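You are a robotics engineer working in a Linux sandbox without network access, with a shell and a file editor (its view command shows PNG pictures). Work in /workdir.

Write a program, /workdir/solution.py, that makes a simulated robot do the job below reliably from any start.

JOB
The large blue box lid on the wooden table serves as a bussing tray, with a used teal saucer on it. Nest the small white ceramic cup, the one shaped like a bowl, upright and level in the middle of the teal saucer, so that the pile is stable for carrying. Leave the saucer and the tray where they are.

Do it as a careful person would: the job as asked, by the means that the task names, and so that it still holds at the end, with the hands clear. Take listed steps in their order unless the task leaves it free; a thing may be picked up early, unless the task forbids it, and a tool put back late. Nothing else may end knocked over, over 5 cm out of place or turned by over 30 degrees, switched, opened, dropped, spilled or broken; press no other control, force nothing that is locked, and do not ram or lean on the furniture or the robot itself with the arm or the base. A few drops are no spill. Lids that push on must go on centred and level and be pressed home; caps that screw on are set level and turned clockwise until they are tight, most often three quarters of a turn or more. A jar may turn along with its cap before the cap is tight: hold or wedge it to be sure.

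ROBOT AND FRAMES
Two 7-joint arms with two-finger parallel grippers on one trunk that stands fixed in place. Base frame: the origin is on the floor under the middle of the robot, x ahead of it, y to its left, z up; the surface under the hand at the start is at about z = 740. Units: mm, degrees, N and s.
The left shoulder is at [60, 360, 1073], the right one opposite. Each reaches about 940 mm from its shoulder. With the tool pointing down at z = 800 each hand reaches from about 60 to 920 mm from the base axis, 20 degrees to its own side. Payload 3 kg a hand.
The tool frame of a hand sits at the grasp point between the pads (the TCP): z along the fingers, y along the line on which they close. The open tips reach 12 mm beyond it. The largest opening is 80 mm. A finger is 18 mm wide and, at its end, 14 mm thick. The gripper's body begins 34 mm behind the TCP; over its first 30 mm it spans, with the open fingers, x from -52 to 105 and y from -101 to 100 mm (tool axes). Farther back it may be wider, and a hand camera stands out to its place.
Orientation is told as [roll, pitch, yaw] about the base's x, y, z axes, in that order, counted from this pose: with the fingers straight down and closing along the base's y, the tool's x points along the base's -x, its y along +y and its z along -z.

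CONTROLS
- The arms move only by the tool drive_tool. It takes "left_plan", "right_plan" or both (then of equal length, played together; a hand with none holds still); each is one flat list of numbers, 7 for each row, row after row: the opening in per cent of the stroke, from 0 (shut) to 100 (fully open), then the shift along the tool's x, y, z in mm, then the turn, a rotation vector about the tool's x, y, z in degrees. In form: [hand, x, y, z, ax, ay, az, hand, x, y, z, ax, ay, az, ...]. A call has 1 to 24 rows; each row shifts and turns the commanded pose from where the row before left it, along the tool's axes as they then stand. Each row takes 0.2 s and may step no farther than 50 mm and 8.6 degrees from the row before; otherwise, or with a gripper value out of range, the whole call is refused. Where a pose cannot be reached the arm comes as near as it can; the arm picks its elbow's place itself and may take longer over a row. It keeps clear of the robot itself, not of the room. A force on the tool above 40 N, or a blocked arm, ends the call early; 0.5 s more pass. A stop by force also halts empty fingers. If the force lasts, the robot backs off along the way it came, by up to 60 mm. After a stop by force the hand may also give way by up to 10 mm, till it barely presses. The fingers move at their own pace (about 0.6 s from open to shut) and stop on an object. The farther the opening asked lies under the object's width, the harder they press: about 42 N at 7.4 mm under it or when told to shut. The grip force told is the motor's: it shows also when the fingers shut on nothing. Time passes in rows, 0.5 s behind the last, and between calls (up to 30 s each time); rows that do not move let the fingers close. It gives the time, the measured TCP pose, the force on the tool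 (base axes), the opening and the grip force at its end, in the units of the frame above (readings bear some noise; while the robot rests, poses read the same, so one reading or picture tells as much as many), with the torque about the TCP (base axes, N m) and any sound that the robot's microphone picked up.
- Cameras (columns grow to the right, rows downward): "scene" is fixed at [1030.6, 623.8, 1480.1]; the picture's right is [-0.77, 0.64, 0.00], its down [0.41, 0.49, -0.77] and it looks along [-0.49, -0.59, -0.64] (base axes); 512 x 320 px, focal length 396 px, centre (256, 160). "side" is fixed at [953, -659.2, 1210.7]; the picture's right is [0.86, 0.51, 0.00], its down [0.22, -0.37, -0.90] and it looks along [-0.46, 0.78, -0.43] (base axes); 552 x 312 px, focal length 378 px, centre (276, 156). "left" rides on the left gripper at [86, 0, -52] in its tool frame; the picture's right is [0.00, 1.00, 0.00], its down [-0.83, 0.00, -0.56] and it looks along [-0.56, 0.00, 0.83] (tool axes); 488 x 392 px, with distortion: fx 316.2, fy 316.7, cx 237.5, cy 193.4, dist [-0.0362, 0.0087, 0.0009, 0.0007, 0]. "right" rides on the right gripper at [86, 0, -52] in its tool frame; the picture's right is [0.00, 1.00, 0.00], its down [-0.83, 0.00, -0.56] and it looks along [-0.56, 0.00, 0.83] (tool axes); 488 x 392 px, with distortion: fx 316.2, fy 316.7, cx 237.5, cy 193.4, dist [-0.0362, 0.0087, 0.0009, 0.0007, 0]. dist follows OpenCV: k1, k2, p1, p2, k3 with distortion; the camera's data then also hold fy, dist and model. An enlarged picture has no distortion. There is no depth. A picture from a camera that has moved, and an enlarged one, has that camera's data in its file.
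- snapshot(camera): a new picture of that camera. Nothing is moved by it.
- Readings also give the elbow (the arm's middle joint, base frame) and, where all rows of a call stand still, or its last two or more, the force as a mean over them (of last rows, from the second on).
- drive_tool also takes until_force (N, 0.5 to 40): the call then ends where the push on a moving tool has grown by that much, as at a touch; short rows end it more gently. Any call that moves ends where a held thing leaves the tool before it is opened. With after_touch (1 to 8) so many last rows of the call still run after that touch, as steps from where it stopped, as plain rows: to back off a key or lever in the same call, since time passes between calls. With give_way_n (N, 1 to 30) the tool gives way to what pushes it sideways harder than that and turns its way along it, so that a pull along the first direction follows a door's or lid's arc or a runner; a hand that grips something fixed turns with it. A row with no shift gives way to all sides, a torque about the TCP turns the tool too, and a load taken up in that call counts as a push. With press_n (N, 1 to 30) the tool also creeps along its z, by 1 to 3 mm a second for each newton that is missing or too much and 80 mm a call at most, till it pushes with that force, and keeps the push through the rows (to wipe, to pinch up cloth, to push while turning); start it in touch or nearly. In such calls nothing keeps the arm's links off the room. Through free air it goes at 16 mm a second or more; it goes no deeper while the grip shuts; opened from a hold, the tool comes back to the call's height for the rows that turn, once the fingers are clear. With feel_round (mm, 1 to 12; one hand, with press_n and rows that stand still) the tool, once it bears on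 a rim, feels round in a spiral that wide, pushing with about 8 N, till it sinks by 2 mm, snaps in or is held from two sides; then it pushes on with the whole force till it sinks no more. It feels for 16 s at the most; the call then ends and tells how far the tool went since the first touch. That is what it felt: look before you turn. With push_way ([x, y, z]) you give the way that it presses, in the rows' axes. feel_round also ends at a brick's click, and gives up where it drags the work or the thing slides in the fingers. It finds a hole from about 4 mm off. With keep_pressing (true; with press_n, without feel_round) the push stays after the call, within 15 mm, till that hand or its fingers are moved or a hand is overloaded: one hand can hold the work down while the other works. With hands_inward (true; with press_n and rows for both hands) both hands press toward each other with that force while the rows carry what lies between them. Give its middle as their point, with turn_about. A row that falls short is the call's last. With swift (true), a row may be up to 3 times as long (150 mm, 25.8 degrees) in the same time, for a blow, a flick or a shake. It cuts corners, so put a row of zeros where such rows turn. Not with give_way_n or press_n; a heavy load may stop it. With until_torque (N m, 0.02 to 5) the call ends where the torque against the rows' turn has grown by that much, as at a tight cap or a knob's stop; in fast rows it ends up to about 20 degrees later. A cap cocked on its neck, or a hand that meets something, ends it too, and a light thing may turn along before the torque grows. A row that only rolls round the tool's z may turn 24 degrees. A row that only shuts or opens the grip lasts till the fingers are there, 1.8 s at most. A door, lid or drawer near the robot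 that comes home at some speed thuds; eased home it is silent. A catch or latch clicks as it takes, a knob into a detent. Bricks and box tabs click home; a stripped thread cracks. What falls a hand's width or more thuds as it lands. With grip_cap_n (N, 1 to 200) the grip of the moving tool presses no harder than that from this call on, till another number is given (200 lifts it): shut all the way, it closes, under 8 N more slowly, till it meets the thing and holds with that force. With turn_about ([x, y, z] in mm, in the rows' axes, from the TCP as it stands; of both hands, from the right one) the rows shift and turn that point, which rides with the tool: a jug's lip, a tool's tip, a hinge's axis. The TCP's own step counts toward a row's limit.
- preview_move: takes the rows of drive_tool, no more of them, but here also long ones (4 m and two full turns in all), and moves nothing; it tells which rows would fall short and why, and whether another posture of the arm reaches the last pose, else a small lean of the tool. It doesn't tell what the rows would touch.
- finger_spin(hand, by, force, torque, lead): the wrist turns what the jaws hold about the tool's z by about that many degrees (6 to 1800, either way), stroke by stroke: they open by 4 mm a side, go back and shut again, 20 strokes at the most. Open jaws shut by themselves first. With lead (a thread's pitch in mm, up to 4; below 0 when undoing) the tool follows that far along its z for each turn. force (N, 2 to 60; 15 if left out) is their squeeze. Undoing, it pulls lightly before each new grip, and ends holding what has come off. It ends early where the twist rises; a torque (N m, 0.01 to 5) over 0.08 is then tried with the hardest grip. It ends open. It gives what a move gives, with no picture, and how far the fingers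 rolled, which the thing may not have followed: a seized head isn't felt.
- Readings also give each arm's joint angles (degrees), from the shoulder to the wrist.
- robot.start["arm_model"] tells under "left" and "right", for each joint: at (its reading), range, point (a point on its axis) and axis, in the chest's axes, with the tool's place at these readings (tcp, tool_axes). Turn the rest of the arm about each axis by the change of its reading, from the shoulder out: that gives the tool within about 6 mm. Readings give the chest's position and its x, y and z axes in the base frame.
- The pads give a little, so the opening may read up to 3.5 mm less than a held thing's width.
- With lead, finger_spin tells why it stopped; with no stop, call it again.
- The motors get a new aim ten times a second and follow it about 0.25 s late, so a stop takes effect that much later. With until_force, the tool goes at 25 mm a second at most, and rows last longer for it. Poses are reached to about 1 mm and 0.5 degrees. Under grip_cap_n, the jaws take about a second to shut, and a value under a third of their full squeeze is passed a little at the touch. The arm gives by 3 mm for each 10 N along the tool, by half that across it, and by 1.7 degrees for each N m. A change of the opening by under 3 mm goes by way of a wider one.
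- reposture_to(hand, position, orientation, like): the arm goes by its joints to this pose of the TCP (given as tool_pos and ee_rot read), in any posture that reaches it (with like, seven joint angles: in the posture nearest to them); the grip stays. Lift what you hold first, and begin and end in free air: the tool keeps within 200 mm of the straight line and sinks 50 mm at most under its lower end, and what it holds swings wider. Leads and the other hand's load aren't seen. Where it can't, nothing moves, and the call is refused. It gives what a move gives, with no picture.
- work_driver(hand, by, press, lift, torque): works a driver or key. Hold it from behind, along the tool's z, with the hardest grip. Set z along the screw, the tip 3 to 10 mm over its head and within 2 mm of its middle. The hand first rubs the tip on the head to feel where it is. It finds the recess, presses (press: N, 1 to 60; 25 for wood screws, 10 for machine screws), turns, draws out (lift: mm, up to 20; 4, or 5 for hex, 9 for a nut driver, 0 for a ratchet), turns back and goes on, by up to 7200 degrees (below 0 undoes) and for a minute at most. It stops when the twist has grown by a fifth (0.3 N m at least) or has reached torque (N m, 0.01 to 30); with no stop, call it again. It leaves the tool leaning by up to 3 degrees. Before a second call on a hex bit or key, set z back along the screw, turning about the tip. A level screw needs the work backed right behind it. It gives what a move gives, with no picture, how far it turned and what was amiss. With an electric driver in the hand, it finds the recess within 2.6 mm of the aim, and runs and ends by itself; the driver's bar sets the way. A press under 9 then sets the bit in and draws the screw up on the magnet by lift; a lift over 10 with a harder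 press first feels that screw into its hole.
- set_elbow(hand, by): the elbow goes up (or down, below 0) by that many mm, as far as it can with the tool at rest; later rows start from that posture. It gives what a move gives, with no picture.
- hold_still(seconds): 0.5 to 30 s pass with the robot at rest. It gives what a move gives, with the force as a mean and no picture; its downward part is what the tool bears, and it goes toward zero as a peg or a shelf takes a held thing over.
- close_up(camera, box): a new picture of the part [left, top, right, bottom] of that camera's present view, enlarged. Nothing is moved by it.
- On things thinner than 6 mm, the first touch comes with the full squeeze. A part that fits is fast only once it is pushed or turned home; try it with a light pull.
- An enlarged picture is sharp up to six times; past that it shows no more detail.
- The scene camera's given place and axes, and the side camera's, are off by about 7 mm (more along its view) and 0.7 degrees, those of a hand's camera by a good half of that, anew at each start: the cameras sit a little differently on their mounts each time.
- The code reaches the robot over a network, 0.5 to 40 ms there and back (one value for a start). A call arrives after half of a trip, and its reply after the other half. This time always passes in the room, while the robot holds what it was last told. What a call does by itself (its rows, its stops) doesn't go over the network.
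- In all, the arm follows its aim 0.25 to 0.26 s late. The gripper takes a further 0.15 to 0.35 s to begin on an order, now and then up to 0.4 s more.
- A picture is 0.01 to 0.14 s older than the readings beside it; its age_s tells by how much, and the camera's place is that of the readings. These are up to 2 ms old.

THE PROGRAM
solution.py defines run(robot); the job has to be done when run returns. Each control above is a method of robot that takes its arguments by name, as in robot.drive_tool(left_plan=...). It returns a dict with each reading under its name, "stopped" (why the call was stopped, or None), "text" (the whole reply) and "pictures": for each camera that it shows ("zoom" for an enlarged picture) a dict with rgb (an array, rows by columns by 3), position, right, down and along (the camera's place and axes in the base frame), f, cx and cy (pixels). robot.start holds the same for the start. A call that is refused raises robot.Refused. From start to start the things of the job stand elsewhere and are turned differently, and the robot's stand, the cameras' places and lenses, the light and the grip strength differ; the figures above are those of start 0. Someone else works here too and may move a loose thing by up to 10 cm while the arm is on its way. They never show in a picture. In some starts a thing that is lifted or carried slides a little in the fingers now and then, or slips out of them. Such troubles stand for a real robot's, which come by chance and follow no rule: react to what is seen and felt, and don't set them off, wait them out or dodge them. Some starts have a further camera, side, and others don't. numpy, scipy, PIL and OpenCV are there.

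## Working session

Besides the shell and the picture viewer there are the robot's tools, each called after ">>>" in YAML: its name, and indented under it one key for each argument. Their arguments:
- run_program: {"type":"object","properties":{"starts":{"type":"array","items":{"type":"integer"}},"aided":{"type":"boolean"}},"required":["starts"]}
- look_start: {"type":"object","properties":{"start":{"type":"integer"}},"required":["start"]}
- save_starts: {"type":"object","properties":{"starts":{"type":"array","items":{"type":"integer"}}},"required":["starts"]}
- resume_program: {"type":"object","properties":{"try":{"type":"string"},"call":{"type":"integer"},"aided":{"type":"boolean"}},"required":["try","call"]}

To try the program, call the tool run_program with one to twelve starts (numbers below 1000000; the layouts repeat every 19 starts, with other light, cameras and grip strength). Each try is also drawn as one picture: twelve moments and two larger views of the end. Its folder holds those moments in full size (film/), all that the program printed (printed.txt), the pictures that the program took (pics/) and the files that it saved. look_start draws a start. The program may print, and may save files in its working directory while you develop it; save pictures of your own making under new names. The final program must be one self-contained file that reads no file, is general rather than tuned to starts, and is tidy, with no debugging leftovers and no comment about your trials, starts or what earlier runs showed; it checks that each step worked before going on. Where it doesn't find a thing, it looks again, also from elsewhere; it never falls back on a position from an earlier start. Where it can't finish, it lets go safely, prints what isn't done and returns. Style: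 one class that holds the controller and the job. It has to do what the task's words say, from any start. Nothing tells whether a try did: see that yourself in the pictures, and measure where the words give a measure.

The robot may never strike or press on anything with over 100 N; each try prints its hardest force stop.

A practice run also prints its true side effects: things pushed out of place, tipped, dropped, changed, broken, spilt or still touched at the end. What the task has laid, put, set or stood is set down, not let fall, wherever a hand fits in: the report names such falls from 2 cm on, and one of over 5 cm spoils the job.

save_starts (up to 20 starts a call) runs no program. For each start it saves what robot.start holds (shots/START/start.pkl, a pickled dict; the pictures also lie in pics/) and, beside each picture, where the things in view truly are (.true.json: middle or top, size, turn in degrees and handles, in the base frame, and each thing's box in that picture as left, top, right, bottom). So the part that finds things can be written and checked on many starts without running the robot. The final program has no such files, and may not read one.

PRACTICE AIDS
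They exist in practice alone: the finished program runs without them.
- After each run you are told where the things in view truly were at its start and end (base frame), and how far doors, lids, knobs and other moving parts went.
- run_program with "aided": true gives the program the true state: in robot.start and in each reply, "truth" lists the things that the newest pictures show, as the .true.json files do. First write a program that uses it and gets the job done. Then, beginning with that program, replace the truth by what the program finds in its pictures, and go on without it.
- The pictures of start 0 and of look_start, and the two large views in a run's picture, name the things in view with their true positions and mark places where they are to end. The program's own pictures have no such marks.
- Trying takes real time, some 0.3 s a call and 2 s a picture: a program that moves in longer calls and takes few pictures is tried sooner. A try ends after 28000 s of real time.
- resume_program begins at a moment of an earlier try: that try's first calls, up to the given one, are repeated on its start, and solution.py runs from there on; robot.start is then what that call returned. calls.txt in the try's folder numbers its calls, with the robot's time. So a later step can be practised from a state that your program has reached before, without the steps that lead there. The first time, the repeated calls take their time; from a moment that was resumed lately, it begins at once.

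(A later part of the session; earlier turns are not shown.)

```bash
cd /workdir && ls && cat main.py
```

```text
col.py
data.py
lib.py
m.py
main.py
mont.py
ov.py
pics
prof.py
runs
shots
show.py
solution.py
start0
tab.py
tv.py
"""Nest the white cup in the teal saucer that stands on the blue tray.

The cup is wider than the grippers open, so it is pinched by its rim on the side that faces the arm.
Where no arm reaches both cup and saucer, one hand stands the cup beside the tray for the other.

Units are mm, degrees and N. A pose is (position, tool axes). A rim is [x, y, z, tx, ty]: the middle
of a circle whose axis is (tx, ty, 1).
"""
import cv2
import numpy as np
from scipy.ndimage import map_coordinates
from scipy.spatial.transform import Rotation

UP = np.array([0.0, 0.0, 1.0])
FINGERS_DOWN = np.diag([-1.0, 1.0, -1.0])
SIDE = {"left": 1, "right": -1}
OTHER = {"left": "right", "right": "left"}

# The things. A rim's height is that of its visible edge.
TABLE_Z = 740.0
TRAY_Z = TABLE_Z + 36.0
SAUCER_FLOOR_Z = TRAY_Z + 5.0
SAUCER_RIM_Z = TRAY_Z + 24.0
CUP_RIM_HEIGHT = 49.0
CUP_FOOT_RADIUS = 30.0
CUP_WALL = 2.7
RIM_RADIUS = 54.5           # of cup and saucer alike

# The pinch.
WALL_LEAN = 12.0            # of the cup's wall, from upright
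PINCH_RADIUS = 51.4
PINCH_DEPTH = 7.0
PINCH_OPENING = 45.0        # per cent, on the way to the rim and away from it
HELD_WIDTH = (1.2, 14.0)
TOUCH = 3.0
HAND_POINTS = np.array([[x, y, z] for x in (-9, 9) for y, z in ((-32, 12), (32, 12))]
                       + [[x, y, -34] for x in (-32, 32) for y in (-100, -50, 50, 100)]
                       + [[105, 0, -34], [70, 0, -34]], float)

# The ways.
REACH = 870.0               # level distance from a shoulder to the middle of a pinched cup
VIEW_BACK = 90.0            # the hand looks at the cup from this far behind the pinch
CLEARANCE = 24.0            # under the carried cup
BESIDE_TRAY = 100.0         # from the tray's edge to the middle of a cup that stands beside it
BESIDE_SAUCER = 118.0       # the same from the saucer's middle
PARKED = (500.0, 480.0, 1060.0)
LOOKOUTS = ((520.0, 260.0, 1090.0), (660.0, 140.0, 1090.0), (620.0, 520.0, 1090.0), (400.0, 200.0, 1090.0))

# What counts as seen, held and done.
SEEN = 0.5
SLID = (6.0, 6.0)           # mm, degrees
CENTRED = 3.5
LEVEL = 3.5
ROUNDS = 24

# The map on which pictures are laid.
GRID_ORIGIN = np.array([300.0, -800.0])
GRID_STEP = 3.0
GRID_SHAPE = (300, 534)


class CupNester:
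    class Unfinished(Exception):
        """The job cannot be taken further."""

    def __init__(self, robot):
        self.robot = robot
        self.state = dict(robot.start)
        self.fixed_cameras = [name for name in robot.start["pictures"] if name not in SIDE]
        chest = np.array(robot.start["chest position"])
        self.shoulder = {hand: chest + robot.start["arm_model"][hand]["point"][0] for hand in SIDE}
        self.opening = {hand: 100.0 for hand in SIDE}
        self.camera_shift = {}      # per hand: the camera's true place less its given one, in tool axes
        self.tray = None            # outline
        self.saucer = None
        self.unseen_holds = 0

    # ------------------------------------------------------------------ geometry

    @staticmethod
    def unit(vector):
        return vector / np.linalg.norm(vector)

    @staticmethod
    def turn(vector):
        return Rotation.from_rotvec(vector, degrees=True).as_matrix()

    @staticmethod
    def apart(a, b):
        return np.hypot(a[0] - b[0], a[1] - b[1])

    @staticmethod
    def level_rim(place, z):
        return np.array([place[0], place[1], z, 0.0, 0.0])

    @staticmethod
    def tilt(rim):
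        return np.degrees(np.arctan(np.hypot(rim[3], rim[4])))

    @staticmethod
    def spread(across, height, tilt):
        """The covariance of a rim that is known to within so many mm and degrees."""
        return np.diag([across, across, height, np.radians(tilt), np.radians(tilt)]) ** 2

    def axis(self, rim):
        return self.unit(np.array([rim[3], rim[4], 1.0]))

    def spokes(self, rim):
        axis = self.axis(rim)
        first = self.unit(np.cross([0.0, 1.0, 0.0], axis))
        angles = np.radians(np.arange(0, 360, 2))[:, None]
        return np.cos(angles) * first + np.sin(angles) * np.cross(axis, first)

    def foot(self, cup):
        return cup[:3] - CUP_RIM_HEIGHT * self.axis(cup)

    def off_tray(self, place):
        """The distance to the tray's edge; below zero on the tray."""
        return -cv2.pointPolygonTest(self.tray, (float(place[0]), float(place[1])), True)

    def surface_z(self, place):
        """The height of what lies under a place, with a small margin round the tray and the saucer."""
        if self.apart(place, self.saucer) < RIM_RADIUS + 4:
            return SAUCER_RIM_Z + 2
        return TRAY_Z if self.off_tray(place) < 6 else TABLE_Z

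    def standing_z(self, place):
        """The height of the cup's foot when it stands level at a place, or None where it cannot."""
        from_saucer = self.apart(place, self.saucer)
        if from_saucer < 20:
            return SAUCER_FLOOR_Z
        if self.off_tray(place) > RIM_RADIUS:
            return TABLE_Z
        if self.off_tray(place) < -CUP_FOOT_RADIUS and from_saucer > 2 * RIM_RADIUS - 4:
            return TRAY_Z
        return None

    def pinch_pose(self, hand, cup, swing=0.0, lean=WALL_LEAN):
        """The pose that pinches the cup's wall where it faces the shoulder, or `swing` degrees from there."""
        axis = self.axis(cup)
        toward = (self.shoulder[hand] - cup[:3]) * [1, 1, 0]
        outward = self.turn(swing * axis) @ self.unit(toward - (toward @ axis) * axis)
        cos, sin = np.cos(np.radians(lean)), np.sin(np.radians(lean))
        z = -cos * axis - sin * outward
        y = -SIDE[hand] * (cos * outward - sin * axis)
        return cup[:3] + PINCH_RADIUS * outward - PINCH_DEPTH * axis, np.column_stack([np.cross(y, z), y, z])

    def pinched_cup(self, hand, pose):
        """The rim of a cup that sits in the hand as it should; the reverse of pinch_pose."""
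        position, axes = pose
        cos, sin = np.cos(np.radians(WALL_LEAN)), np.sin(np.radians(WALL_LEAN))
        y, z = -SIDE[hand] * axes[:, 1], axes[:, 2]
        outward, axis = cos * y - sin * z, -sin * y - cos * z
        return np.r_[position - PINCH_RADIUS * outward + PINCH_DEPTH * axis, axis[:2] / axis[2]]

    def backed(self, pose, distance, roll=0.0):
        position, axes = pose
        return position - distance * axes[:, 2], axes @ self.turn(roll * UP)

    # ------------------------------------------------------------------ arms

    def pose(self, hand):
        turn = Rotation.from_euler("xyz", self.state[hand + "_ee_rot"], degrees=True).as_matrix()
        return np.array(self.state[hand + "_tool_pos"]), turn @ FINGERS_DOWN

    def rows(self, hand, poses, step, turn_step=8.0):
        position, axes = self.pose(hand)
        rows = []
        for target, target_axes in poses:
            shift = target - position
            turn = Rotation.from_matrix(axes.T @ target_axes).as_rotvec(degrees=True)
            count = int(np.ceil(max(np.linalg.norm(shift) / step, np.linalg.norm(turn) / turn_step, 1)))
            for _ in range(count):
                rows.append([self.opening[hand], *(axes.T @ shift / count), *(turn / count)])
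                axes = axes @ self.turn(turn / count)
            position = target
        return rows

    def drive(self, hand, rows, **options):
        """Play rows; gives why they were stopped, or None."""
        for first in range(0, len(rows), 24):
            plan = np.ravel(rows[first:first + 24]).astype(float).tolist()
            self.state.update(self.robot.drive_tool(**{hand + "_plan": plan}, **options))
            if self.state["stopped"]:
                return self.state["stopped"]
        return None

    def still_rows(self, hand, count):
        return [[self.opening[hand], 0, 0, 0, 0, 0, 0]] * count

    def in_reach(self, hand, poses):
        plan = np.ravel(self.rows(hand, poses, step=400.0, turn_step=45.0)).tolist()
        return "fall short" not in self.robot.preview_move(**{hand + "_plan": plan})["text"]

    def is_at(self, hand, pose, within=4.0):
        position, axes = self.pose(hand)
        turn = np.degrees(Rotation.from_matrix(axes.T @ pose[1]).magnitude())
        return np.linalg.norm(position - pose[0]) < within and turn < within

    def move(self, hand, poses, step=40.0):
        """Go through poses in free air and come to rest; tells whether the hand got there."""
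        stopped = self.drive(hand, self.rows(hand, poses, step) + self.still_rows(hand, 2))
        return not stopped and self.is_at(hand, poses[-1])

    def feel_toward(self, hand, pose, force):
        """Go slowly toward a pose; tells whether something was touched on the way."""
        return bool(self.drive(hand, self.rows(hand, [pose], step=5.0), until_force=force))

    def set_fingers(self, hand, opening):
        self.opening[hand] = opening
        self.drive(hand, self.still_rows(hand, 4))

    def go_high(self, hand, place):
        """Bring an empty hand, open and pointing down, to a place high over its own side of the table."""
        target = (np.array(place) * [1, SIDE[hand], 1], FINGERS_DOWN)
        if self.is_at(hand, target):
            return
        position, axes = self.pose(hand)
        inward = self.unit((self.shoulder[hand] - position) * [1, 1, 0])
        rise = max(TABLE_Z + 220 - position[2], 0)
        self.opening[hand] = 100.0
        if not self.move(hand, [(position + rise * (UP + 0.3 * inward), axes), target]):
            self.repose(hand, target)

    def repose(self, hand, pose):
        angles = Rotation.from_matrix(pose[1] @ FINGERS_DOWN.T).as_euler("xyz", degrees=True)
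        self.state.update(self.robot.reposture_to(hand=hand, position=pose[0].tolist(), orientation=angles.tolist(),
                                                  like=self.robot.start[hand + "_joint angles"]))
        if not self.is_at(hand, pose):
            raise self.Unfinished(f"the {hand} arm is blocked")

    # ------------------------------------------------------------------ cameras

    @staticmethod
    def project(picture, points):
        """Pixels and depths of points in the base frame."""
        rays = points - picture["position"]
        depth = np.maximum(rays @ picture["along"], 1.0)
        x, y = rays @ picture["right"] / depth, rays @ picture["down"] / depth
        if "dist" in picture:
            k1, k2, p1, p2, k3 = picture["dist"]
            r2 = np.minimum(x * x + y * y, 2.0)
            gain = 1 + r2 * (k1 + r2 * (k2 + r2 * k3))
            x, y = (x * gain + 2 * p1 * x * y + p2 * (r2 + 2 * x * x),
                    y * gain + 2 * p2 * x * y + p1 * (r2 + 2 * y * y))
        pixels = np.stack([picture["cx"] + picture["f"] * x,
                           picture["cy"] + picture.get("fy", picture["f"]) * y], axis=-1)
        return pixels - 0.5, depth

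    @staticmethod
    def sample(image, pixels, order=1):
        return map_coordinates(image, [pixels[..., 1], pixels[..., 0]], order=order, mode="constant")

    def prepare(self, picture, camera):
        """Add to a picture its colour measures and the mask of what the fingers leave in view."""
        picture = dict(picture, camera=camera)
        rgb = cv2.GaussianBlur(picture["rgb"].astype(np.float32), (0, 0), 0.8) + 4.0
        red, green, blue = rgb[..., 0], rgb[..., 1], rgb[..., 2]
        low, high = rgb.min(axis=2), rgb.max(axis=2)
        green_blue = (green - blue) / (green + blue)
        teal = np.minimum(0.28 - np.abs(green_blue), (green - red) / (green + red))
        white = (1.5 * low - 0.5 * high) / np.median(high)
        picture["edges"] = {"cup": white / 0.12, "saucer": teal / 0.1}
        picture["masks"] = {"cup": (low > 0.79 * high) & (white > 0.4),
                            "saucer": teal > 0.14,
                            "tray": (green_blue < -0.16) & (blue > 1.6 * red)}
        picture["view"] = np.pad(np.ones(np.subtract(low.shape, 6), np.uint8), 3)
        if camera in SIDE:
            position, axes = self.pose(camera)
            picture["position"] = picture["position"] + axes @ self.camera_shift.get(camera, np.zeros(3))
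            inner = self.state[camera + "_width"] / 2 - 1
            for side in (-1, 1):
                corners = np.array([[x, side * (inner + y), z] for x in (-10, 10)
                                    for y, z in ((0, 12), (15, 12), (0, -34), (30, -34))])
                pixels = self.project(picture, position + corners @ axes.T)[0]
                cv2.fillConvexPoly(picture["view"], cv2.convexHull(pixels.round().astype(np.int32)), 0)
        return picture

    def snapshot(self, camera):
        return self.prepare(self.robot.snapshot(camera=camera)["pictures"][camera], camera)

    def close_up(self, picture, rim):
        """A new, enlarged picture of the surroundings of a rim."""
        (middle,), (depth,) = self.project(picture, rim[None, :3])
        size = np.array(picture["rgb"].shape[1::-1])
        half = np.minimum(size / size[1] * 1.6 * RIM_RADIUS * picture["f"] / depth, size / 2)
        middle = np.clip(middle, half, size - half)
        box = [int(value) for value in np.r_[middle - half, middle + half]]
        reply = self.robot.close_up(camera=picture["camera"], box=box)
        return self.prepare(reply["pictures"]["zoom"], picture["camera"])

    def top_view(self, picture, names, z):
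        """The view mask and colour masks of a picture, laid on the map at height z."""
        cells = np.moveaxis(np.indices(GRID_SHAPE), 0, -1) * GRID_STEP + GRID_ORIGIN
        pixels = self.project(picture, np.dstack([cells, np.full(GRID_SHAPE, z)]))[0]
        pixels = np.clip(pixels, -10, 10000).astype(np.float32)
        layers = [picture["view"]] + [picture["masks"][name] * picture["view"] for name in names]
        return [cv2.remap(layer.astype(np.float32), pixels, None, cv2.INTER_LINEAR) for layer in layers]

    # ------------------------------------------------------------------ rims in pictures

    @staticmethod
    def ring_mean(layer, inner, outer):
        span = int(outer / GRID_STEP) + 1
        distance = np.hypot(*np.mgrid[-span:span + 1, -span:span + 1]) * GRID_STEP
        kernel = ((distance >= inner) & (distance <= outer)).astype(np.float32)
        return cv2.filter2D(layer, -1, kernel / kernel.sum(), borderType=cv2.BORDER_CONSTANT)

    def discs(self, picture, kind, z):
        """Level rims at height z that are filled with the colour of the cup or the saucer, best first."""
        view, colour, tray = self.top_view(picture, [kind, "tray"], z)
        disc, band = (0, RIM_RADIUS - 4), (RIM_RADIUS + 3, RIM_RADIUS + 18)
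        disc_seen, band_seen = self.ring_mean(view, *disc) + 0.02, self.ring_mean(view, *band) + 0.02
        filled = self.ring_mean(colour, *disc) / disc_seen
        score = (filled - self.ring_mean(colour, *band) / band_seen) * (disc_seen > 0.45)
        if kind == "saucer":
< truncated lines 334-452 >
        """Look from where the hands are, then from one lookout after another."""
        found = look(list(SIDE))
        for place in LOOKOUTS:
            for hand in SIDE:
                if found is None:
                    self.go_high(OTHER[hand], PARKED)
                    self.go_high(hand, place)
                    found = look([hand])
        if found is None:
            raise self.Unfinished(f"{name} is nowhere to be seen")
        return found

    def calibrate(self, hand, view):
        """Find how the hand's camera sits on its mount: the cup must keep its place as the wrist rolls."""
        cups, axes = [], []
        for roll in (80.0, 40.0, 0.0):
            if not self.move(hand, [self.backed(view, 0, -SIDE[hand] * roll)]):
                return
            cup, score = self.cup_in(self.snapshot(hand))
            if score > SEEN and self.tilt(cup) < 5:
                cups.append(cup[:3])
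                axes.append(self.pose(hand)[1])
        if len(cups) < 3:
            return
        foot_z = self.standing_z(cups[-1])
        if foot_z is None:
            foot_z = min((TABLE_Z, TRAY_Z), key=lambda z: abs(z + CUP_RIM_HEIGHT - cups[-1][2]))
        terms = np.vstack([np.hstack([np.eye(3)[:, :2], -tool_axes]) for tool_axes in axes])
        seen = np.ravel(np.array(cups) - (foot_z + CUP_RIM_HEIGHT) * UP)
        solution = np.linalg.lstsq(terms, seen, rcond=None)[0]
        if np.abs(terms @ solution - seen).max() < 2.5 and np.abs(solution[2:]).max() < 18:
            self.camera_shift[hand] = solution[2:]

    def held_cup(self, hand):
        """The rim of the cup in the hand, or None if the picture does not show it."""
        position, axes = self.pose(hand)

        def cup_after(slide, twist):
            return self.pinched_cup(hand, (position + axes @ slide, axes @ self.turn(twist)))

        rest = np.zeros(3)
        proper = cup_after(rest, rest)
        play = np.array([cup_after(slide, rest) for slide in np.diag([2.0, 0.7, 6.0])]
                        + [cup_after(rest, twist) for twist in np.diag([2.0, 2.0, 2.5])]) - proper
        picture = self.snapshot(hand)
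        cup, score = self.fit_rim(picture, "cup", proper, play.T @ play, search=6.0, share=0.15)
        if score < 0.75:
            guesses = [cup] + [cup_after(slide * UP, np.array([-SIDE[hand] * droop, twist, 0.0]))
                               for slide in (0, 7, 14, 21) for droop in (0, 15) for twist in (-15, 0, 15)]
            other, other_score = self.best_rim(picture, "cup", guesses, 4 * play.T @ play, search=6.0, share=0.15)
            if other_score > score + 0.15:
                cup, score = other, other_score
        return cup if score > SEEN else None

    # ------------------------------------------------------------------ handling the cup

    def holds(self, hand):
        return self.opening[hand] == 0 and HELD_WIDTH[0] < self.state[hand + "_width"] < HELD_WIDTH[1]

    def reaches(self, hand, place):
        return self.apart(self.shoulder[hand], place) < REACH

    def choose_hand(self, cup):
        """The hand that reaches both the cup and the saucer, else the one nearer to the cup."""
        hand = min(SIDE, key=lambda h: max(self.apart(self.shoulder[h], place) for place in (cup, self.saucer)))
        if self.reaches(hand, cup) and self.reaches(hand, self.saucer):
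            return hand
        return min(SIDE, key=lambda h: self.apart(self.shoulder[h], cup))

    def choose_pinch(self, hand, cup):
        """A pinch that is in reach and keeps the hand off the table, the tray and the saucer, or None."""
        beyond = max(self.apart(self.shoulder[hand], cup) - REACH - 5, 0)
        for lean in (min(WALL_LEAN + 0.35 * beyond, 30.0), 30.0):
            for swing in (0, 25, -25, 50, -50, 75, -75):
                pose = self.pinch_pose(hand, cup, swing * SIDE[hand], lean)
                clear = all(point[2] > self.surface_z(point) + 4 for point in pose[0] + HAND_POINTS @ pose[1].T)
                if clear and pose[1][2, 2] < -0.8 and self.in_reach(hand, [self.backed(pose, VIEW_BACK), pose]):
                    return pose
        return None

    def inspect(self, hand, cup):
        """Bring the hand over the cup; gives the cup as seen from there, or None, and the picture."""
        self.go_high(OTHER[hand], PARKED)
        self.opening[hand] = PINCH_OPENING
        upright = self.level_rim(cup, cup[2])
        view = self.backed(self.pinch_pose(hand, upright), VIEW_BACK)
        beyond = max(self.apart(self.shoulder[hand], cup) - REACH - 15, 0)
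        view = view[0] + beyond * self.unit((self.shoulder[hand] - view[0]) * [1, 1, 0]), view[1]
        if hand not in self.camera_shift:
            self.calibrate(hand, view)
        if not self.is_at(hand, view) and not self.move(hand, [view]):
            self.go_high(hand, PARKED)
            return None, None
        picture = self.snapshot(hand)
        cup, score = self.cup_in(picture)
        return (cup if score > SEEN else None), picture

    def is_nested(self, cup, picture):
        """Whether the cup sits level in the middle of the saucer, whose edge shows beside it."""
        if self.apart(cup, self.saucer) > 2 * RIM_RADIUS:
            return False
        guesses = [self.saucer, self.level_rim(cup, SAUCER_RIM_Z)]
        saucer, score = self.saucer_in(picture, 0.7, guesses)
        if score < 0.15:
            return False
        self.saucer = self.level_rim(saucer, SAUCER_RIM_Z)
        foot = self.foot(cup)
        print(f"The cup is {self.apart(cup, saucer):.1f} mm from the saucer's middle and tilts {self.tilt(cup):.1f} degrees.")
        return self.apart(cup, saucer) < CENTRED and self.tilt(cup) < LEVEL and abs(foot[2] - SAUCER_FLOOR_Z) < 6

    def pick(self, hand, cup):
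        """Pinch the cup's rim; tells whether it is between the fingers."""
        if self.tilt(cup) < 5:
            cup = self.level_rim(cup, cup[2])
        pinch = self.choose_pinch(hand, cup)
        if pinch is None:
            raise self.Unfinished("the cup is out of reach")
        if not self.move(hand, [self.backed(pinch, VIEW_BACK - 15), self.backed(pinch, 32)], step=20.0):
            return False
        if self.feel_toward(hand, pinch, TOUCH + 1) and not self.is_at(hand, pinch):
            return False
        self.drive(hand, self.still_rows(hand, 1))
        seen, score = self.fit_rim(self.snapshot(hand), "cup", cup, self.spread(5, 2, 1.5), share=0.15)
        if score < 0.3 or self.apart(seen, cup) > 7:
            return False
        self.set_fingers(hand, 0.0)
        return self.holds(hand)

    def let_go(self, hand):
        self.set_fingers(hand, PINCH_OPENING)
        if self.state[hand + "_width"] < 25:
            self.set_fingers(hand, PINCH_OPENING)
        self.move(hand, [self.backed(self.pose(hand), VIEW_BACK)], step=15.0)

    def set_down(self, hand, foot_z):
        """Lower the cup until it stands, at about that height, and let go."""
        for beyond in (8.0, 20.0):
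            position, axes = self.pose(hand)
            height = self.foot(self.pinched_cup(hand, (position, axes)))[2] - foot_z
            if not self.holds(hand) or self.feel_toward(hand, (position - (height + beyond) * UP, axes), TOUCH):
                break
        self.let_go(hand)

    def carrying_z(self, place):
        """The height for the cup's foot over a place: low, with ramps up to the tray and over the saucer."""
        return CLEARANCE + max(TABLE_Z,
                               TRAY_Z - max(self.off_tray(place) - RIM_RADIUS - 5, 0),
                               SAUCER_RIM_Z + 2 - max(self.apart(place, self.saucer) - BESIDE_SAUCER + 26, 0))

    def carry(self, hand, corners, sag):
        """Carry the cup, level, by way of these places."""
        here, poses = self.pinched_cup(hand, self.pose(hand))[:2], []
        for corner in corners:
            count = int(self.apart(here, corner) / 18) + 1
            for place in np.linspace(here, corner[:2], count + 1)[1:]:
                cup = self.level_rim(place, self.carrying_z(place) + sag + CUP_RIM_HEIGHT)
                poses.append(self.pinch_pose(hand, cup))
            here = corner[:2]
        if not self.move(hand, poses, step=26.0) and self.holds(hand):
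            if self.state["stopped"] or not self.move(hand, poses[-1:], step=15.0):
                raise self.Unfinished("the way of the cup is blocked")

    def beside_tray(self, cup):
        """The place next to the tray, on the cup's side of it, from which a hand can take it to the saucer."""
        place = np.array([self.tray[:, 0].mean(), self.saucer[1]])
        while self.off_tray(place) < BESIDE_TRAY:
            place[1] += 2.0 if cup[1] > self.saucer[1] else -2.0
        while max(self.apart(self.shoulder[hand], place) for hand in SIDE) > REACH - 12 \
                and place[0] > self.tray[:, 0].min() + RIM_RADIUS:
            place[0] -= 2.0
        return place

    def next_leg(self, hand, cup):
        """The corners of the next stretch toward the saucer; none when this hand has done its part."""
        from_saucer = self.apart(cup, self.saucer)
        beside = self.beside_tray(cup)
        passes_on = not self.reaches(hand, self.saucer)
        if passes_on and self.apart(cup, beside) < 6:
            return []
        if passes_on or abs(cup[1] - self.saucer[1]) > abs(beside[1] - self.saucer[1]) + 25:
            return [np.array([beside[0], cup[1]]), beside]
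        if from_saucer > BESIDE_SAUCER + 25:
            return [self.saucer[:2] + BESIDE_SAUCER * self.unit(cup[:2] - self.saucer[:2])]
        return [self.saucer[:2]] if from_saucer > 6 else []

    def centre_over_saucer(self, hand, cup):
        """Measure the saucer under the held cup and bring the cup's foot over its middle; tells if it is."""
        saucer, score = self.saucer_in(self.snapshot(hand), 0.7, [self.saucer])
        if score < 0.25:
            before = self.saucer
            if self.survey([OTHER[hand]] + self.fixed_cameras) is before:
                raise self.Unfinished("the saucer is not where it was")
            return False
        self.saucer = self.level_rim(saucer, SAUCER_RIM_Z)
        shift = (saucer[:3] - self.foot(cup)) * [1, 1, 0]
        if self.apart(saucer, self.pinched_cup(hand, self.pose(hand))) > 30:
            return False
        position, axes = self.pose(hand)
        return self.move(hand, [(position + shift - (CLEARANCE - 4) * UP, axes)], step=8.0)

    def deliver(self, hand):
        """Take the pinched cup as far toward the saucer as this hand and its hold allow, and stand it there."""
        position, axes = self.pose(hand)
        proper = self.pinched_cup(hand, (position, axes))
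        lift = max(self.carrying_z(proper) - self.foot(proper)[2], CLEARANCE / 2)
        self.move(hand, [(position + lift * UP, axes)], step=8.0)
        for _ in range(12):
            if not self.holds(hand):
                print("The cup slipped out of the fingers.")
                break
            proper, cup = self.pinched_cup(hand, self.pose(hand)), self.held_cup(hand)
            if cup is None:
                self.unseen_holds += 1
                cup, sag, slid = proper, CLEARANCE, self.unseen_holds <= 3
            else:
                twist = self.tilt(cup - proper)
                sag = max(self.foot(proper)[2] - self.foot(cup)[2] + CUP_FOOT_RADIUS * np.radians(twist) - 3, 0)
                slid = np.linalg.norm(cup[:3] - proper[:3]) > SLID[0] or twist > SLID[1]
            support = self.standing_z(self.foot(cup))
            if slid and support in (TABLE_Z, TRAY_Z):
                print("The cup slid in the fingers; standing it down for a new hold.")
                return self.set_down(hand, support)
            if support == TABLE_Z and self.off_tray(proper) < 1.5 * BESIDE_TRAY:
                self.survey(self.fixed_cameras)
            leg = self.next_leg(hand, proper)
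            if leg:
                self.carry(hand, leg, sag)
            elif not self.reaches(hand, self.saucer):
                return self.set_down(hand, TABLE_Z)
            elif self.centre_over_saucer(hand, cup):
                return self.set_down(hand, SAUCER_FLOOR_Z)
        return self.release_safely(hand)

    def release_safely(self, hand):
        """Stand a held cup on the nearest place where it stands level, and open the hand."""
        if not self.holds(hand):
            return self.let_go(hand)
        here = self.pinched_cup(hand, self.pose(hand))[:2]
        ways = [here + size * np.array([np.cos(way), np.sin(way)])
                for size in range(0, 160, 20) for way in np.radians(np.arange(90, 450, 90))]
        place = next((way for way in ways if self.standing_z(way) is not None and self.reaches(hand, way)), here)
        position, axes = self.pose(hand)
        rise = max(self.carrying_z(place) - self.carrying_z(here), 0) * UP
        self.move(hand, [(position + rise, axes), (position + rise + np.r_[place - here, 0], axes)], step=15.0)
        return self.set_down(hand, self.standing_z(place) or TABLE_Z)

    # ------------------------------------------------------------------ the job

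    def nest_cup(self):
        self.search(lambda hands: self.survey(hands + self.fixed_cameras), "the saucer on its tray")
        expected = None
        for _ in range(ROUNDS):
            if expected is None:
                expected = self.search(self.spot_cup, "the upright cup")
            hand = self.choose_hand(expected)
            cup, picture = self.inspect(hand, expected)
            if cup is None or self.apart(cup, expected) > 25:
                print("The cup is not where it was; looking again.")
                expected = cup
            elif self.is_nested(cup, picture):
                self.go_high(hand, np.abs(self.saucer[:3] * [1, 1, 0] + [-200, 0, PARKED[2]]))
                self.go_high(hand, PARKED)
                return
            else:
                self.survey(self.fixed_cameras)
                if self.pick(hand, cup):
                    self.deliver(hand)
                else:
                    print("The rim is not between the fingers; looking again.")
                    self.let_go(hand)
                position, axes = self.backed(self.pose(hand), -VIEW_BACK)
                expected = self.pinched_cup(hand, (position, axes))
                seen, score = self.cup_in(self.snapshot(hand))
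                expected = seen if score > SEEN else None
        raise self.Unfinished("the cup did not get to sit in the saucer")

    def run(self):
        try:
            self.nest_cup()
            print("Done: the cup is nested in the saucer.")
        except (self.Unfinished, self.robot.Refused) as reason:
            print(f"Not done: the cup is not nested in the saucer, as {reason}.")
            for hand in SIDE:
                if self.opening[hand] == 0:
                    self.release_safely(hand)


def run(robot):
    CupNester(robot).run()
```

```bash
cd /workdir && cat tv.py data.py m.py ov.py; ls runs shots | head -80
```

```text
import pickle,glob,sys,time,numpy as np,cv2
from data import *
from main import *
np.set_printoptions(precision=1,suppress=True,linewidth=200)
class Fake:
    def __init__(s,st): s.start=st
    def snapshot(s,camera): return {'pictures':{camera:s.start['pictures'][camera]}}
def mk(l):
    n=CupNester(Fake(start(0)[0])); n.pose=lambda h:l['pose']; n.state[l['hand']+'_width']=l['w']
    return n,n.prepare(l['pic'],l['hand'])
def tr(l,k='dip dish'):
    t=l['T'][k]; return np.r_[np.array(t['centre'])+[0,0,24 if k=='dip dish' else 11],0,0]
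if __name__=='__main__':
  for i in range(19):
    s,T=start(i); n=CupNester(Fake(s)); t0=time.time()
    sa=n.survey(list(s['pictures'])); S=np.array(T['trinket dish']['centre']); C=np.array(T['dip dish']['centre'])+[0,0,24]
    o=f"{i} saucer {(sa[:2]-S[:2])} tray {n.tray.min(0)-S[:2]} {n.tray.max(0)-S[:2]} "
    for c in ['scene','side']:
        r,sc=n.saucer_in(n.snapshot(c),.8); o+=f"{c[:2]} {n.apart(r,S) if r is not None else -1:.0f}/{sc:.2f} "
    for h in SIDE:
        r,sc=n.cup_in(n.snapshot(h)); o+=f"| {h[0]} {sc:.2f} "+(f"{np.round(r[:3]-C).astype(int)} {n.tilt(r):.0f} " if r is not None else '')
    print(o)
import json,glob,pickle,numpy as np,cv2
from PIL import Image
def load(p):
    c=json.load(open(p+'.json')); c={k:np.array(v) if isinstance(v,list) else v for k,v in c.items()}; c['rgb']=np.array(Image.open(p+'.png').convert('RGB')); return c
def start(i):
    s=pickle.load(open(f'shots/{i}/start.pkl','rb')); T={}
    for f in glob.glob(f'shots/{i}/pics/*.true.json'):
        for t in json.load(open(f))['things']: T[t['name']]=t
    return s,T
import sys,numpy as np
from PIL import Image, ImageDraw
# m.py out cols files...
out=sys.argv[1]; cols=int(sys.argv[2]); fs=sys.argv[3:]
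ims=[Image.open(f).convert('RGB') for f in fs]
w=max(i.width for i in ims); h=max(i.height for i in ims)
rows=(len(ims)+cols-1)//cols
M=Image.new('RGB',(w*cols,h*rows))
for k,i in enumerate(ims):
    M.paste(i,((k%cols)*w,(k//cols)*h)); ImageDraw.Draw(M).text(((k%cols)*w+3,(k//cols)*h+3),fs[k].split('/')[-1],fill=(255,255,0))
M.save(out)
from tv import *
from PIL import Image
def overlay(n,p,rims,S=2,crop=None):
    im=cv2.resize(p['rgb'],None,fx=S,fy=S,interpolation=cv2.INTER_CUBIC)
    for r in rims:
        px,_,_,seen=n.outline(p,r)
        for u,s in list(zip((px+.5)*S,seen))[::2]: cv2.circle(im,(int(u[0]),int(u[1])),1,(255,0,0) if s else (255,255,0),-1)
    if crop:
        m=(n.outline(p,rims[0])[0].mean(0)*S).astype(int); im=np.pad(im,((crop,crop),(crop,crop),(0,0))); im=im[m[1]:m[1]+2*crop,m[0]:m[0]+2*crop]
    return im
if __name__=='__main__':
  ims=[]
  for st,tag,k in [(2,'after',1),(13,'view',1),(11,'view',0)]:
    l=[l for l in pickle.load(open(f'runs/006_start{st}/log.pkl','rb')) if l['tag']==tag][k]
    n,p=mk(l); g=n.discs(p,'cup',tr(l)[2])[0]; r,s=n.fit_rim(p,'cup',g,[10,10,10,.2,.2]); ims.append(overlay(n,p,[r],2,250))
  Image.fromarray(np.hstack(ims)).save('/tmp/a.png')
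runs:
002_start16
003_start16
004_start8
005_start0
005_start1
005_start10
005_start3
005_start7
005_start8
006_start1
006_start11
006_start13
006_start2
006_start6
006_start8

shots:
0
1
10
11
12
13
14
15
16
17
18
2
3
4
5
6
7
8
9
```

```bash
cd /workdir && sed -n 275,405p main.py
```

```text
                pixels = self.project(picture, position + corners @ axes.T)[0]
                cv2.fillConvexPoly(picture["view"], cv2.convexHull(pixels.round().astype(np.int32)), 0)
        return picture

    def snapshot(self, camera):
        return self.prepare(self.robot.snapshot(camera=camera)["pictures"][camera], camera)

    def close_up(self, picture, rim):
        """A new, enlarged picture of the surroundings of a rim."""
        (middle,), (depth,) = self.project(picture, rim[None, :3])
        size = np.array(picture["rgb"].shape[1::-1])
        half = np.minimum(size / size[1] * 1.6 * RIM_RADIUS * picture["f"] / depth, size / 2)
        middle = np.clip(middle, half, size - half)
        box = [int(value) for value in np.r_[middle - half, middle + half]]
        reply = self.robot.close_up(camera=picture["camera"], box=box)
        return self.prepare(reply["pictures"]["zoom"], picture["camera"])

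    def top_view(self, picture, names, z):
        """The view mask and colour masks of a picture, laid on the map at height z."""
        cells = np.moveaxis(np.indices(GRID_SHAPE), 0, -1) * GRID_STEP + GRID_ORIGIN
        pixels = self.project(picture, np.dstack([cells, np.full(GRID_SHAPE, z)]))[0]
        pixels = np.clip(pixels, -10, 10000).astype(np.float32)
        layers = [picture["view"]] + [picture["masks"][name] * picture["view"] for name in names]
        return [cv2.remap(layer.astype(np.float32), pixels, None, cv2.INTER_LINEAR) for layer in layers]

    # ------------------------------------------------------------------ rims in pictures

    @staticmethod
    def ring_mean(layer, inner, outer):
        span = int(outer / GRID_STEP) + 1
        distance = np.hypot(*np.mgrid[-span:span + 1, -span:span + 1]) * GRID_STEP
        kernel = ((distance >= inner) & (distance <= outer)).astype(np.float32)
        return cv2.filter2D(layer, -1, kernel / kernel.sum(), borderType=cv2.BORDER_CONSTANT)

    def discs(self, picture, kind, z):
        """Level rims at height z that are filled with the colour of the cup or the saucer, best first."""
        view, colour, tray = self.top_view(picture, [kind, "tray"], z)
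        disc, band = (0, RIM_RADIUS - 4), (RIM_RADIUS + 3, RIM_RADIUS + 18)
        disc_seen, band_seen = self.ring_mean(view, *disc) + 0.02, self.ring_mean(view, *band) + 0.02
        filled = self.ring_mean(colour, *disc) / disc_seen
        score = (filled - self.ring_mean(colour, *band) / band_seen) * (disc_seen > 0.45)
        if kind == "saucer":
            score *= self.ring_mean(tray, *band) > 0.25 * band_seen
        else:
            score *= filled > 0.7
        found = []
        while len(found) < 3 and score.max() > 0.25:
            cell = np.unravel_index(score.argmax(), GRID_SHAPE)
            found.append(self.level_rim(GRID_ORIGIN + GRID_STEP * np.array(cell), z))
            cv2.circle(score, (int(cell[1]), int(cell[0])), int(RIM_RADIUS / GRID_STEP), 0, -1)
        return found

    def outline(self, picture, kind, rim):
        """The edge of a rim in a picture: radii, pixels, normals off the rim, pixels per mm, which are in view.

        Where the camera sees the cup's outer wall, that is as white as the rim, so the inner edge is taken.
        """
        spokes = self.spokes(rim)
        points = rim[:3] + RIM_RADIUS * spokes
        wall = spokes - np.tan(np.radians(WALL_LEAN)) * self.axis(rim)
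        inner = (np.sum(wall * (picture["position"] - points), axis=1) > 0)[:, None] & (kind == "cup")
        pixels = self.project(picture, points)[0]
        tangent = np.roll(pixels, -1, axis=0) - np.roll(pixels, 1, axis=0)
        normal = tangent[:, ::-1] * [1, -1] / (np.linalg.norm(tangent, axis=1, keepdims=True) + 1e-9)
        normal *= np.sign(np.sum(normal * (pixels - pixels.mean(axis=0)))) * np.where(inner, -1, 1)
        radii = RIM_RADIUS - CUP_WALL * inner
        pixels, depth = self.project(picture, rim[:3] + radii * spokes)
        return radii, pixels, normal, picture["f"] / depth, self.sample(picture["view"], pixels, 0) > 0

    def fit_rim(self, picture, kind, guess, covariance, search=8.0, share=0.7):
        """Fit a rim to the edges in a picture, near a guess.

        Gives the rim and a score, which is 1 when all that is in view of it lies on a clear edge and that
        is at least the given share of the whole rim.
        """
        image, rim, stiffness = picture["edges"][kind], guess, np.linalg.inv(covariance)
        offsets = np.linspace(-1, 1, 65)
        nudges = np.diag([0.1, 0.1, 0.1, 0.002, 0.002])
        for width in np.geomspace(search, 1.5, 7):
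            radii, pixels, normal, scale, seen = self.outline(picture, kind, rim)
            if seen.sum() < 8:
                return guess, 0.0
            across = normal[:, None]
            line = pixels[:, None] + (offsets * np.maximum(width * scale, 2.5)[:, None])[..., None] * across
            fall = self.sample(image, line - across) - self.sample(image, line + across)
            fall *= self.sample(picture["view"], line, 0)
            best = np.arange(len(line)), np.argmax(np.sqrt(np.maximum(fall, 0)) * (1 - 0.5 * offsets ** 2), axis=1)
            edge, trust = line[best], np.clip(2 * fall[best], 0, 1) * seen
            trials = [self.project(picture, trial[:3] + radii * self.spokes(trial))[0] for trial in rim + nudges]
            slope = np.sum((np.array(trials) - pixels) * normal, axis=2).T / scale[:, None] / nudges.diagonal()
            miss, change = np.sum((pixels - edge) * normal, axis=1) / scale, np.zeros(5)
            for softness in (1.0, 0.5, 0.25, 0.25):
                weight = trust / (1 + ((miss + slope @ change) / (softness * width)) ** 2) ** 2
                change = -np.linalg.solve(slope.T @ (weight[:, None] * slope) + stiffness,
                                          slope.T @ (weight * miss) + stiffness @ (rim - guess))
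            rim = rim + change
        _, pixels, normal, scale, seen = self.outline(picture, kind, rim)
        step = normal * np.maximum(0.7 * scale, 1.3)[:, None]
        contrast = np.clip(self.sample(image, pixels - step) - self.sample(image, pixels + step), -1, 1)
        return rim, contrast[seen].sum() / max(seen.sum(), share * len(seen))

    def best_rim(self, picture, kind, guesses, covariance, **options):
        fits = [self.fit_rim(picture, kind, guess, covariance, **options) for guess in guesses]
        return max(fits, key=lambda fit: fit[1], default=(None, 0.0))

    def cup_in(self, picture):
        """The rim of the cup in a picture, with its score, wherever it stands or leans."""
        guesses = [disc for z in (TABLE_Z, TRAY_Z) for disc in self.discs(picture, "cup", z + CUP_RIM_HEIGHT)]
        cup, score = self.best_rim(picture, "cup", guesses, self.spread(15, 15, 8))
        if cup is not None and (score < 0.8 or self.tilt(cup) > 8):
            tilts = [(0, 0)] + [(size * np.cos(way), size * np.sin(way))
                                for size in (0.25, 0.6) for way in np.radians(np.arange(0, 360, 60))]
            guesses = [np.r_[start[:3], tilt] for start in (cup, guesses[0]) for tilt in tilts]
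            cup, score = self.best_rim(picture, "cup", guesses, self.spread(20, 20, 20), search=12.0)
        return cup, score

    def saucer_in(self, picture, share, known=()):
        guesses = list(known) + self.discs(picture, "saucer", SAUCER_RIM_Z)
        return self.best_rim(picture, "saucer", guesses, self.spread(15, 1.5, 0.5), search=12.0, share=share)

    # ------------------------------------------------------------------ finding things

    def tray_in(self, pictures, saucer):
        """The outline of the blue patch round the saucer, by a vote of the pictures, or None."""
        votes, voters = np.zeros(GRID_SHAPE), np.zeros(GRID_SHAPE)
        for picture in pictures:
            views = [self.top_view(picture, ["tray", "saucer"], z) for z in (TABLE_Z + 4, TRAY_Z)]
            weight = 3.0 if picture["camera"] in SIDE else 1.0
            votes += weight * np.minimum(*[blue + teal for _, blue, teal in views])
            voters += weight * np.minimum(*[view for view, _, _ in views])
        patch = cv2.morphologyEx((votes > 0.45 * voters + 0.01).astype(np.uint8), cv2.MORPH_OPEN, np.ones((3, 3)))
```

```bash
cd /workdir && time python tv.py
```

```text
0 saucer [-0.9 -1.5] tray [ -96. -156.] [ 96. 153.] sc 20/0.96 si 5/0.86 | l 1.00 [4 2 1] 1 | r 0.67 [ 552 -654   34] 27 
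1 saucer [-8.4 -7. ] tray [-105.2 -164. ] [ 97.5 161. ] sc 5/0.98 si 7/0.98 | l 0.98 [ 6  3 -7] 0 | r 0.41 [ 387 -561    3] 25 
2 saucer [-0.2  0.9] tray [ -96. -153.] [ 96. 153.] sc 18/0.99 si 4/0.85 | l 0.81 [ 1  3 -2] 0 | r 0.00 
3 saucer [-4.6 -1.9] tray [-104.7 -159.2] [100.3 156.2] sc 22/0.90 si 6/0.88 | l 0.88 [-3 -2  4] 1 | r 0.51 [ 335 -283    4] 7 
4 saucer [-3.   0.6] tray [-100. -155.] [ 95. 157.] sc 6/1.00 si 6/0.86 | l 0.96 [-2  0  9] 1 | r 0.65 [ 470 -520    0] 24 
5 saucer [-6.1  2.4] tray [-101. -156.] [103. 162.] sc 4/0.98 si 6/0.91 | l 0.74 [-5  1  7] 1 | r 0.54 [ 345 -302    0] 14 
6 saucer [-6.6  0. ] tray [-101. -154.] [ 97. 155.] sc 8/0.97 si 13/0.76 | l 0.97 [-4  0  7] 1 | r 0.41 [162 -96  32] 35 
7 saucer [-6.6  3.4] tray [ -99. -157.] [105. 164.] sc 9/0.97 si 10/0.90 | l 1.00 [-3  1  6] 1 | r 0.81 [ 215 -577   51] 26 
8 saucer [ 0.7 -3.6] tray [ -97. -159.] [ 98. 153.] sc 19/0.92 si 21/0.73 | l 1.00 [ 1 -5  3] 1 | r 0.58 [ 396 -469   29] 9 
9 saucer [-7.9 -1. ] tray [-104. -159.] [103. 162.] sc 12/0.99 si 2/0.91 | l 0.86 [-8  5  7] 1 | r 0.00 
10 saucer [-3.4  1.5] tray [ -99. -154.] [ 93. 164.] sc 9/0.87 si 7/0.91 | l 1.00 [-6  3  0] 1 | r 0.44 [ 392 -227    5] 10 
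11 saucer [-3.3 -0.7] tray [-100. -162.] [104. 159.] sc 3/0.94 si 7/0.93 | l 0.97 [5 2 2] 1 | r 0.59 [ 443 -187    3] 17 
12 saucer [-2.  1.] tray [-100. -155.] [ 98. 157.] sc 15/0.96 si 29/0.96 | l 0.93 [-4 -2  4] 1 | r 0.51 [ 494 -317   21] 15 
13 saucer [-2.7 -5.4] tray [-104. -162.] [ 97. 162.] sc 10/0.99 si 16/0.89 | l 0.82 [-2 -1  0] 1 | r 0.44 [ 292 -776   46] 24 
14 saucer [-4.  -5.5] tray [-100. -159.] [101. 159.] sc 24/0.94 si 31/0.92 | l 0.98 [-3  3  8] 1 | r 0.48 [ 449 -696    7] 28 
15 saucer [-2.5  5.4] tray [-100. -151.] [101. 164.] sc 12/0.99 si 6/0.96 | l 1.00 [-7  2  9] 0 | r 0.55 [ 460 -562   35] 27 
16 saucer [-0.1 -0.4] tray [ -98. -160.] [103. 158.] sc 4/0.95 si 4/0.90 | l 0.97 [-8 -2  6] 1 | r 0.67 [5 7 1] 1 
17 saucer [-9.4 -0.2] tray [-104. -156.] [ 94. 156.] sc 18/0.95 si 14/0.84 | l 0.87 [-8  0  4] 1 | r 0.63 [ 314 -299    5] 6 
18 saucer [-3.7  1.6] tray [-102.7 -161.5] [103.6 160.5] sc 13/0.97 si 2/0.91 | l 0.92 [-2  5  5] 1 | r 0.56 [ 250 -297   41] 23 
real	1m3.770s
user	1m0.834s
sys	0m4.206s
```

```bash
cd /workdir && sed -n 405,450p main.py; python m.py /tmp/a.png 3 shots/7/pics/000_right.png shots/7/pics/000_left.png shots/7/pics/000_scene.png shots/0/pics/000_right.png shots/17/pics/000_right.png shots/17/pics/000_scene.png
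```

```text
        patch = cv2.morphologyEx((votes > 0.45 * voters + 0.01).astype(np.uint8), cv2.MORPH_OPEN, np.ones((3, 3)))
        row, column = ((saucer[:2] - GRID_ORIGIN) / GRID_STEP).astype(int)
        cv2.circle(patch, (int(column), int(row)), int((RIM_RADIUS + 10) / GRID_STEP), 1, -1)
        labels = cv2.connectedComponents(patch)[1]
        cells = np.argwhere(labels == labels[row, column]) * GRID_STEP + GRID_ORIGIN
        box = cv2.minAreaRect(cells.astype(np.float32))
        return cv2.boxPoints(box) if max(box[1]) > 4 * RIM_RADIUS else None

    def survey(self, cameras):
        """Look for the saucer and the tray, and take note of them if they are new or have been moved."""
        pictures = [self.snapshot(camera) for camera in cameras]
        fits = [(*self.saucer_in(picture, 0.8), picture["camera"] in SIDE) for picture in pictures]
        saucer, score, _ = max(fits, key=lambda fit: fit[1] + (fit[2] and fit[1] > SEEN))
        if score > SEEN and (self.saucer is None or self.apart(saucer, self.saucer) > 35):
            tray = self.tray_in(pictures, saucer)
            if tray is not None:
                self.saucer, self.tray = self.level_rim(saucer, SAUCER_RIM_Z), tray
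        return self.saucer

    def spot_cup(self, hands):
        """The cup as one of these hands sees it from where it is, or None."""
        for hand in hands:
            picture = self.snapshot(hand)
            cup, score = self.cup_in(picture)
            if score > 0.3:
                cup, score = self.fit_rim(self.close_up(picture, cup), "cup", cup, self.spread(10, 6, 8), search=5.0)
                if score > SEEN and self.tilt(cup) < 45 and abs(self.foot(cup)[2] - TRAY_Z) < 60:
                    return cup
        return None

    def search(self, look, name):
        """Look from where the hands are, then from one lookout after another."""
        found = look(list(SIDE))
        for place in LOOKOUTS:
            for hand in SIDE:
                if found is None:
                    self.go_high(OTHER[hand], PARKED)
                    self.go_high(hand, place)
                    found = look([hand])
        if found is None:
            raise self.Unfinished(f"{name} is nowhere to be seen")
        return found

    def calibrate(self, hand, view):
        """Find how the hand's camera sits on its mount: the cup must keep its place as the wrist rolls."""
        cups, axes = [], []
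```

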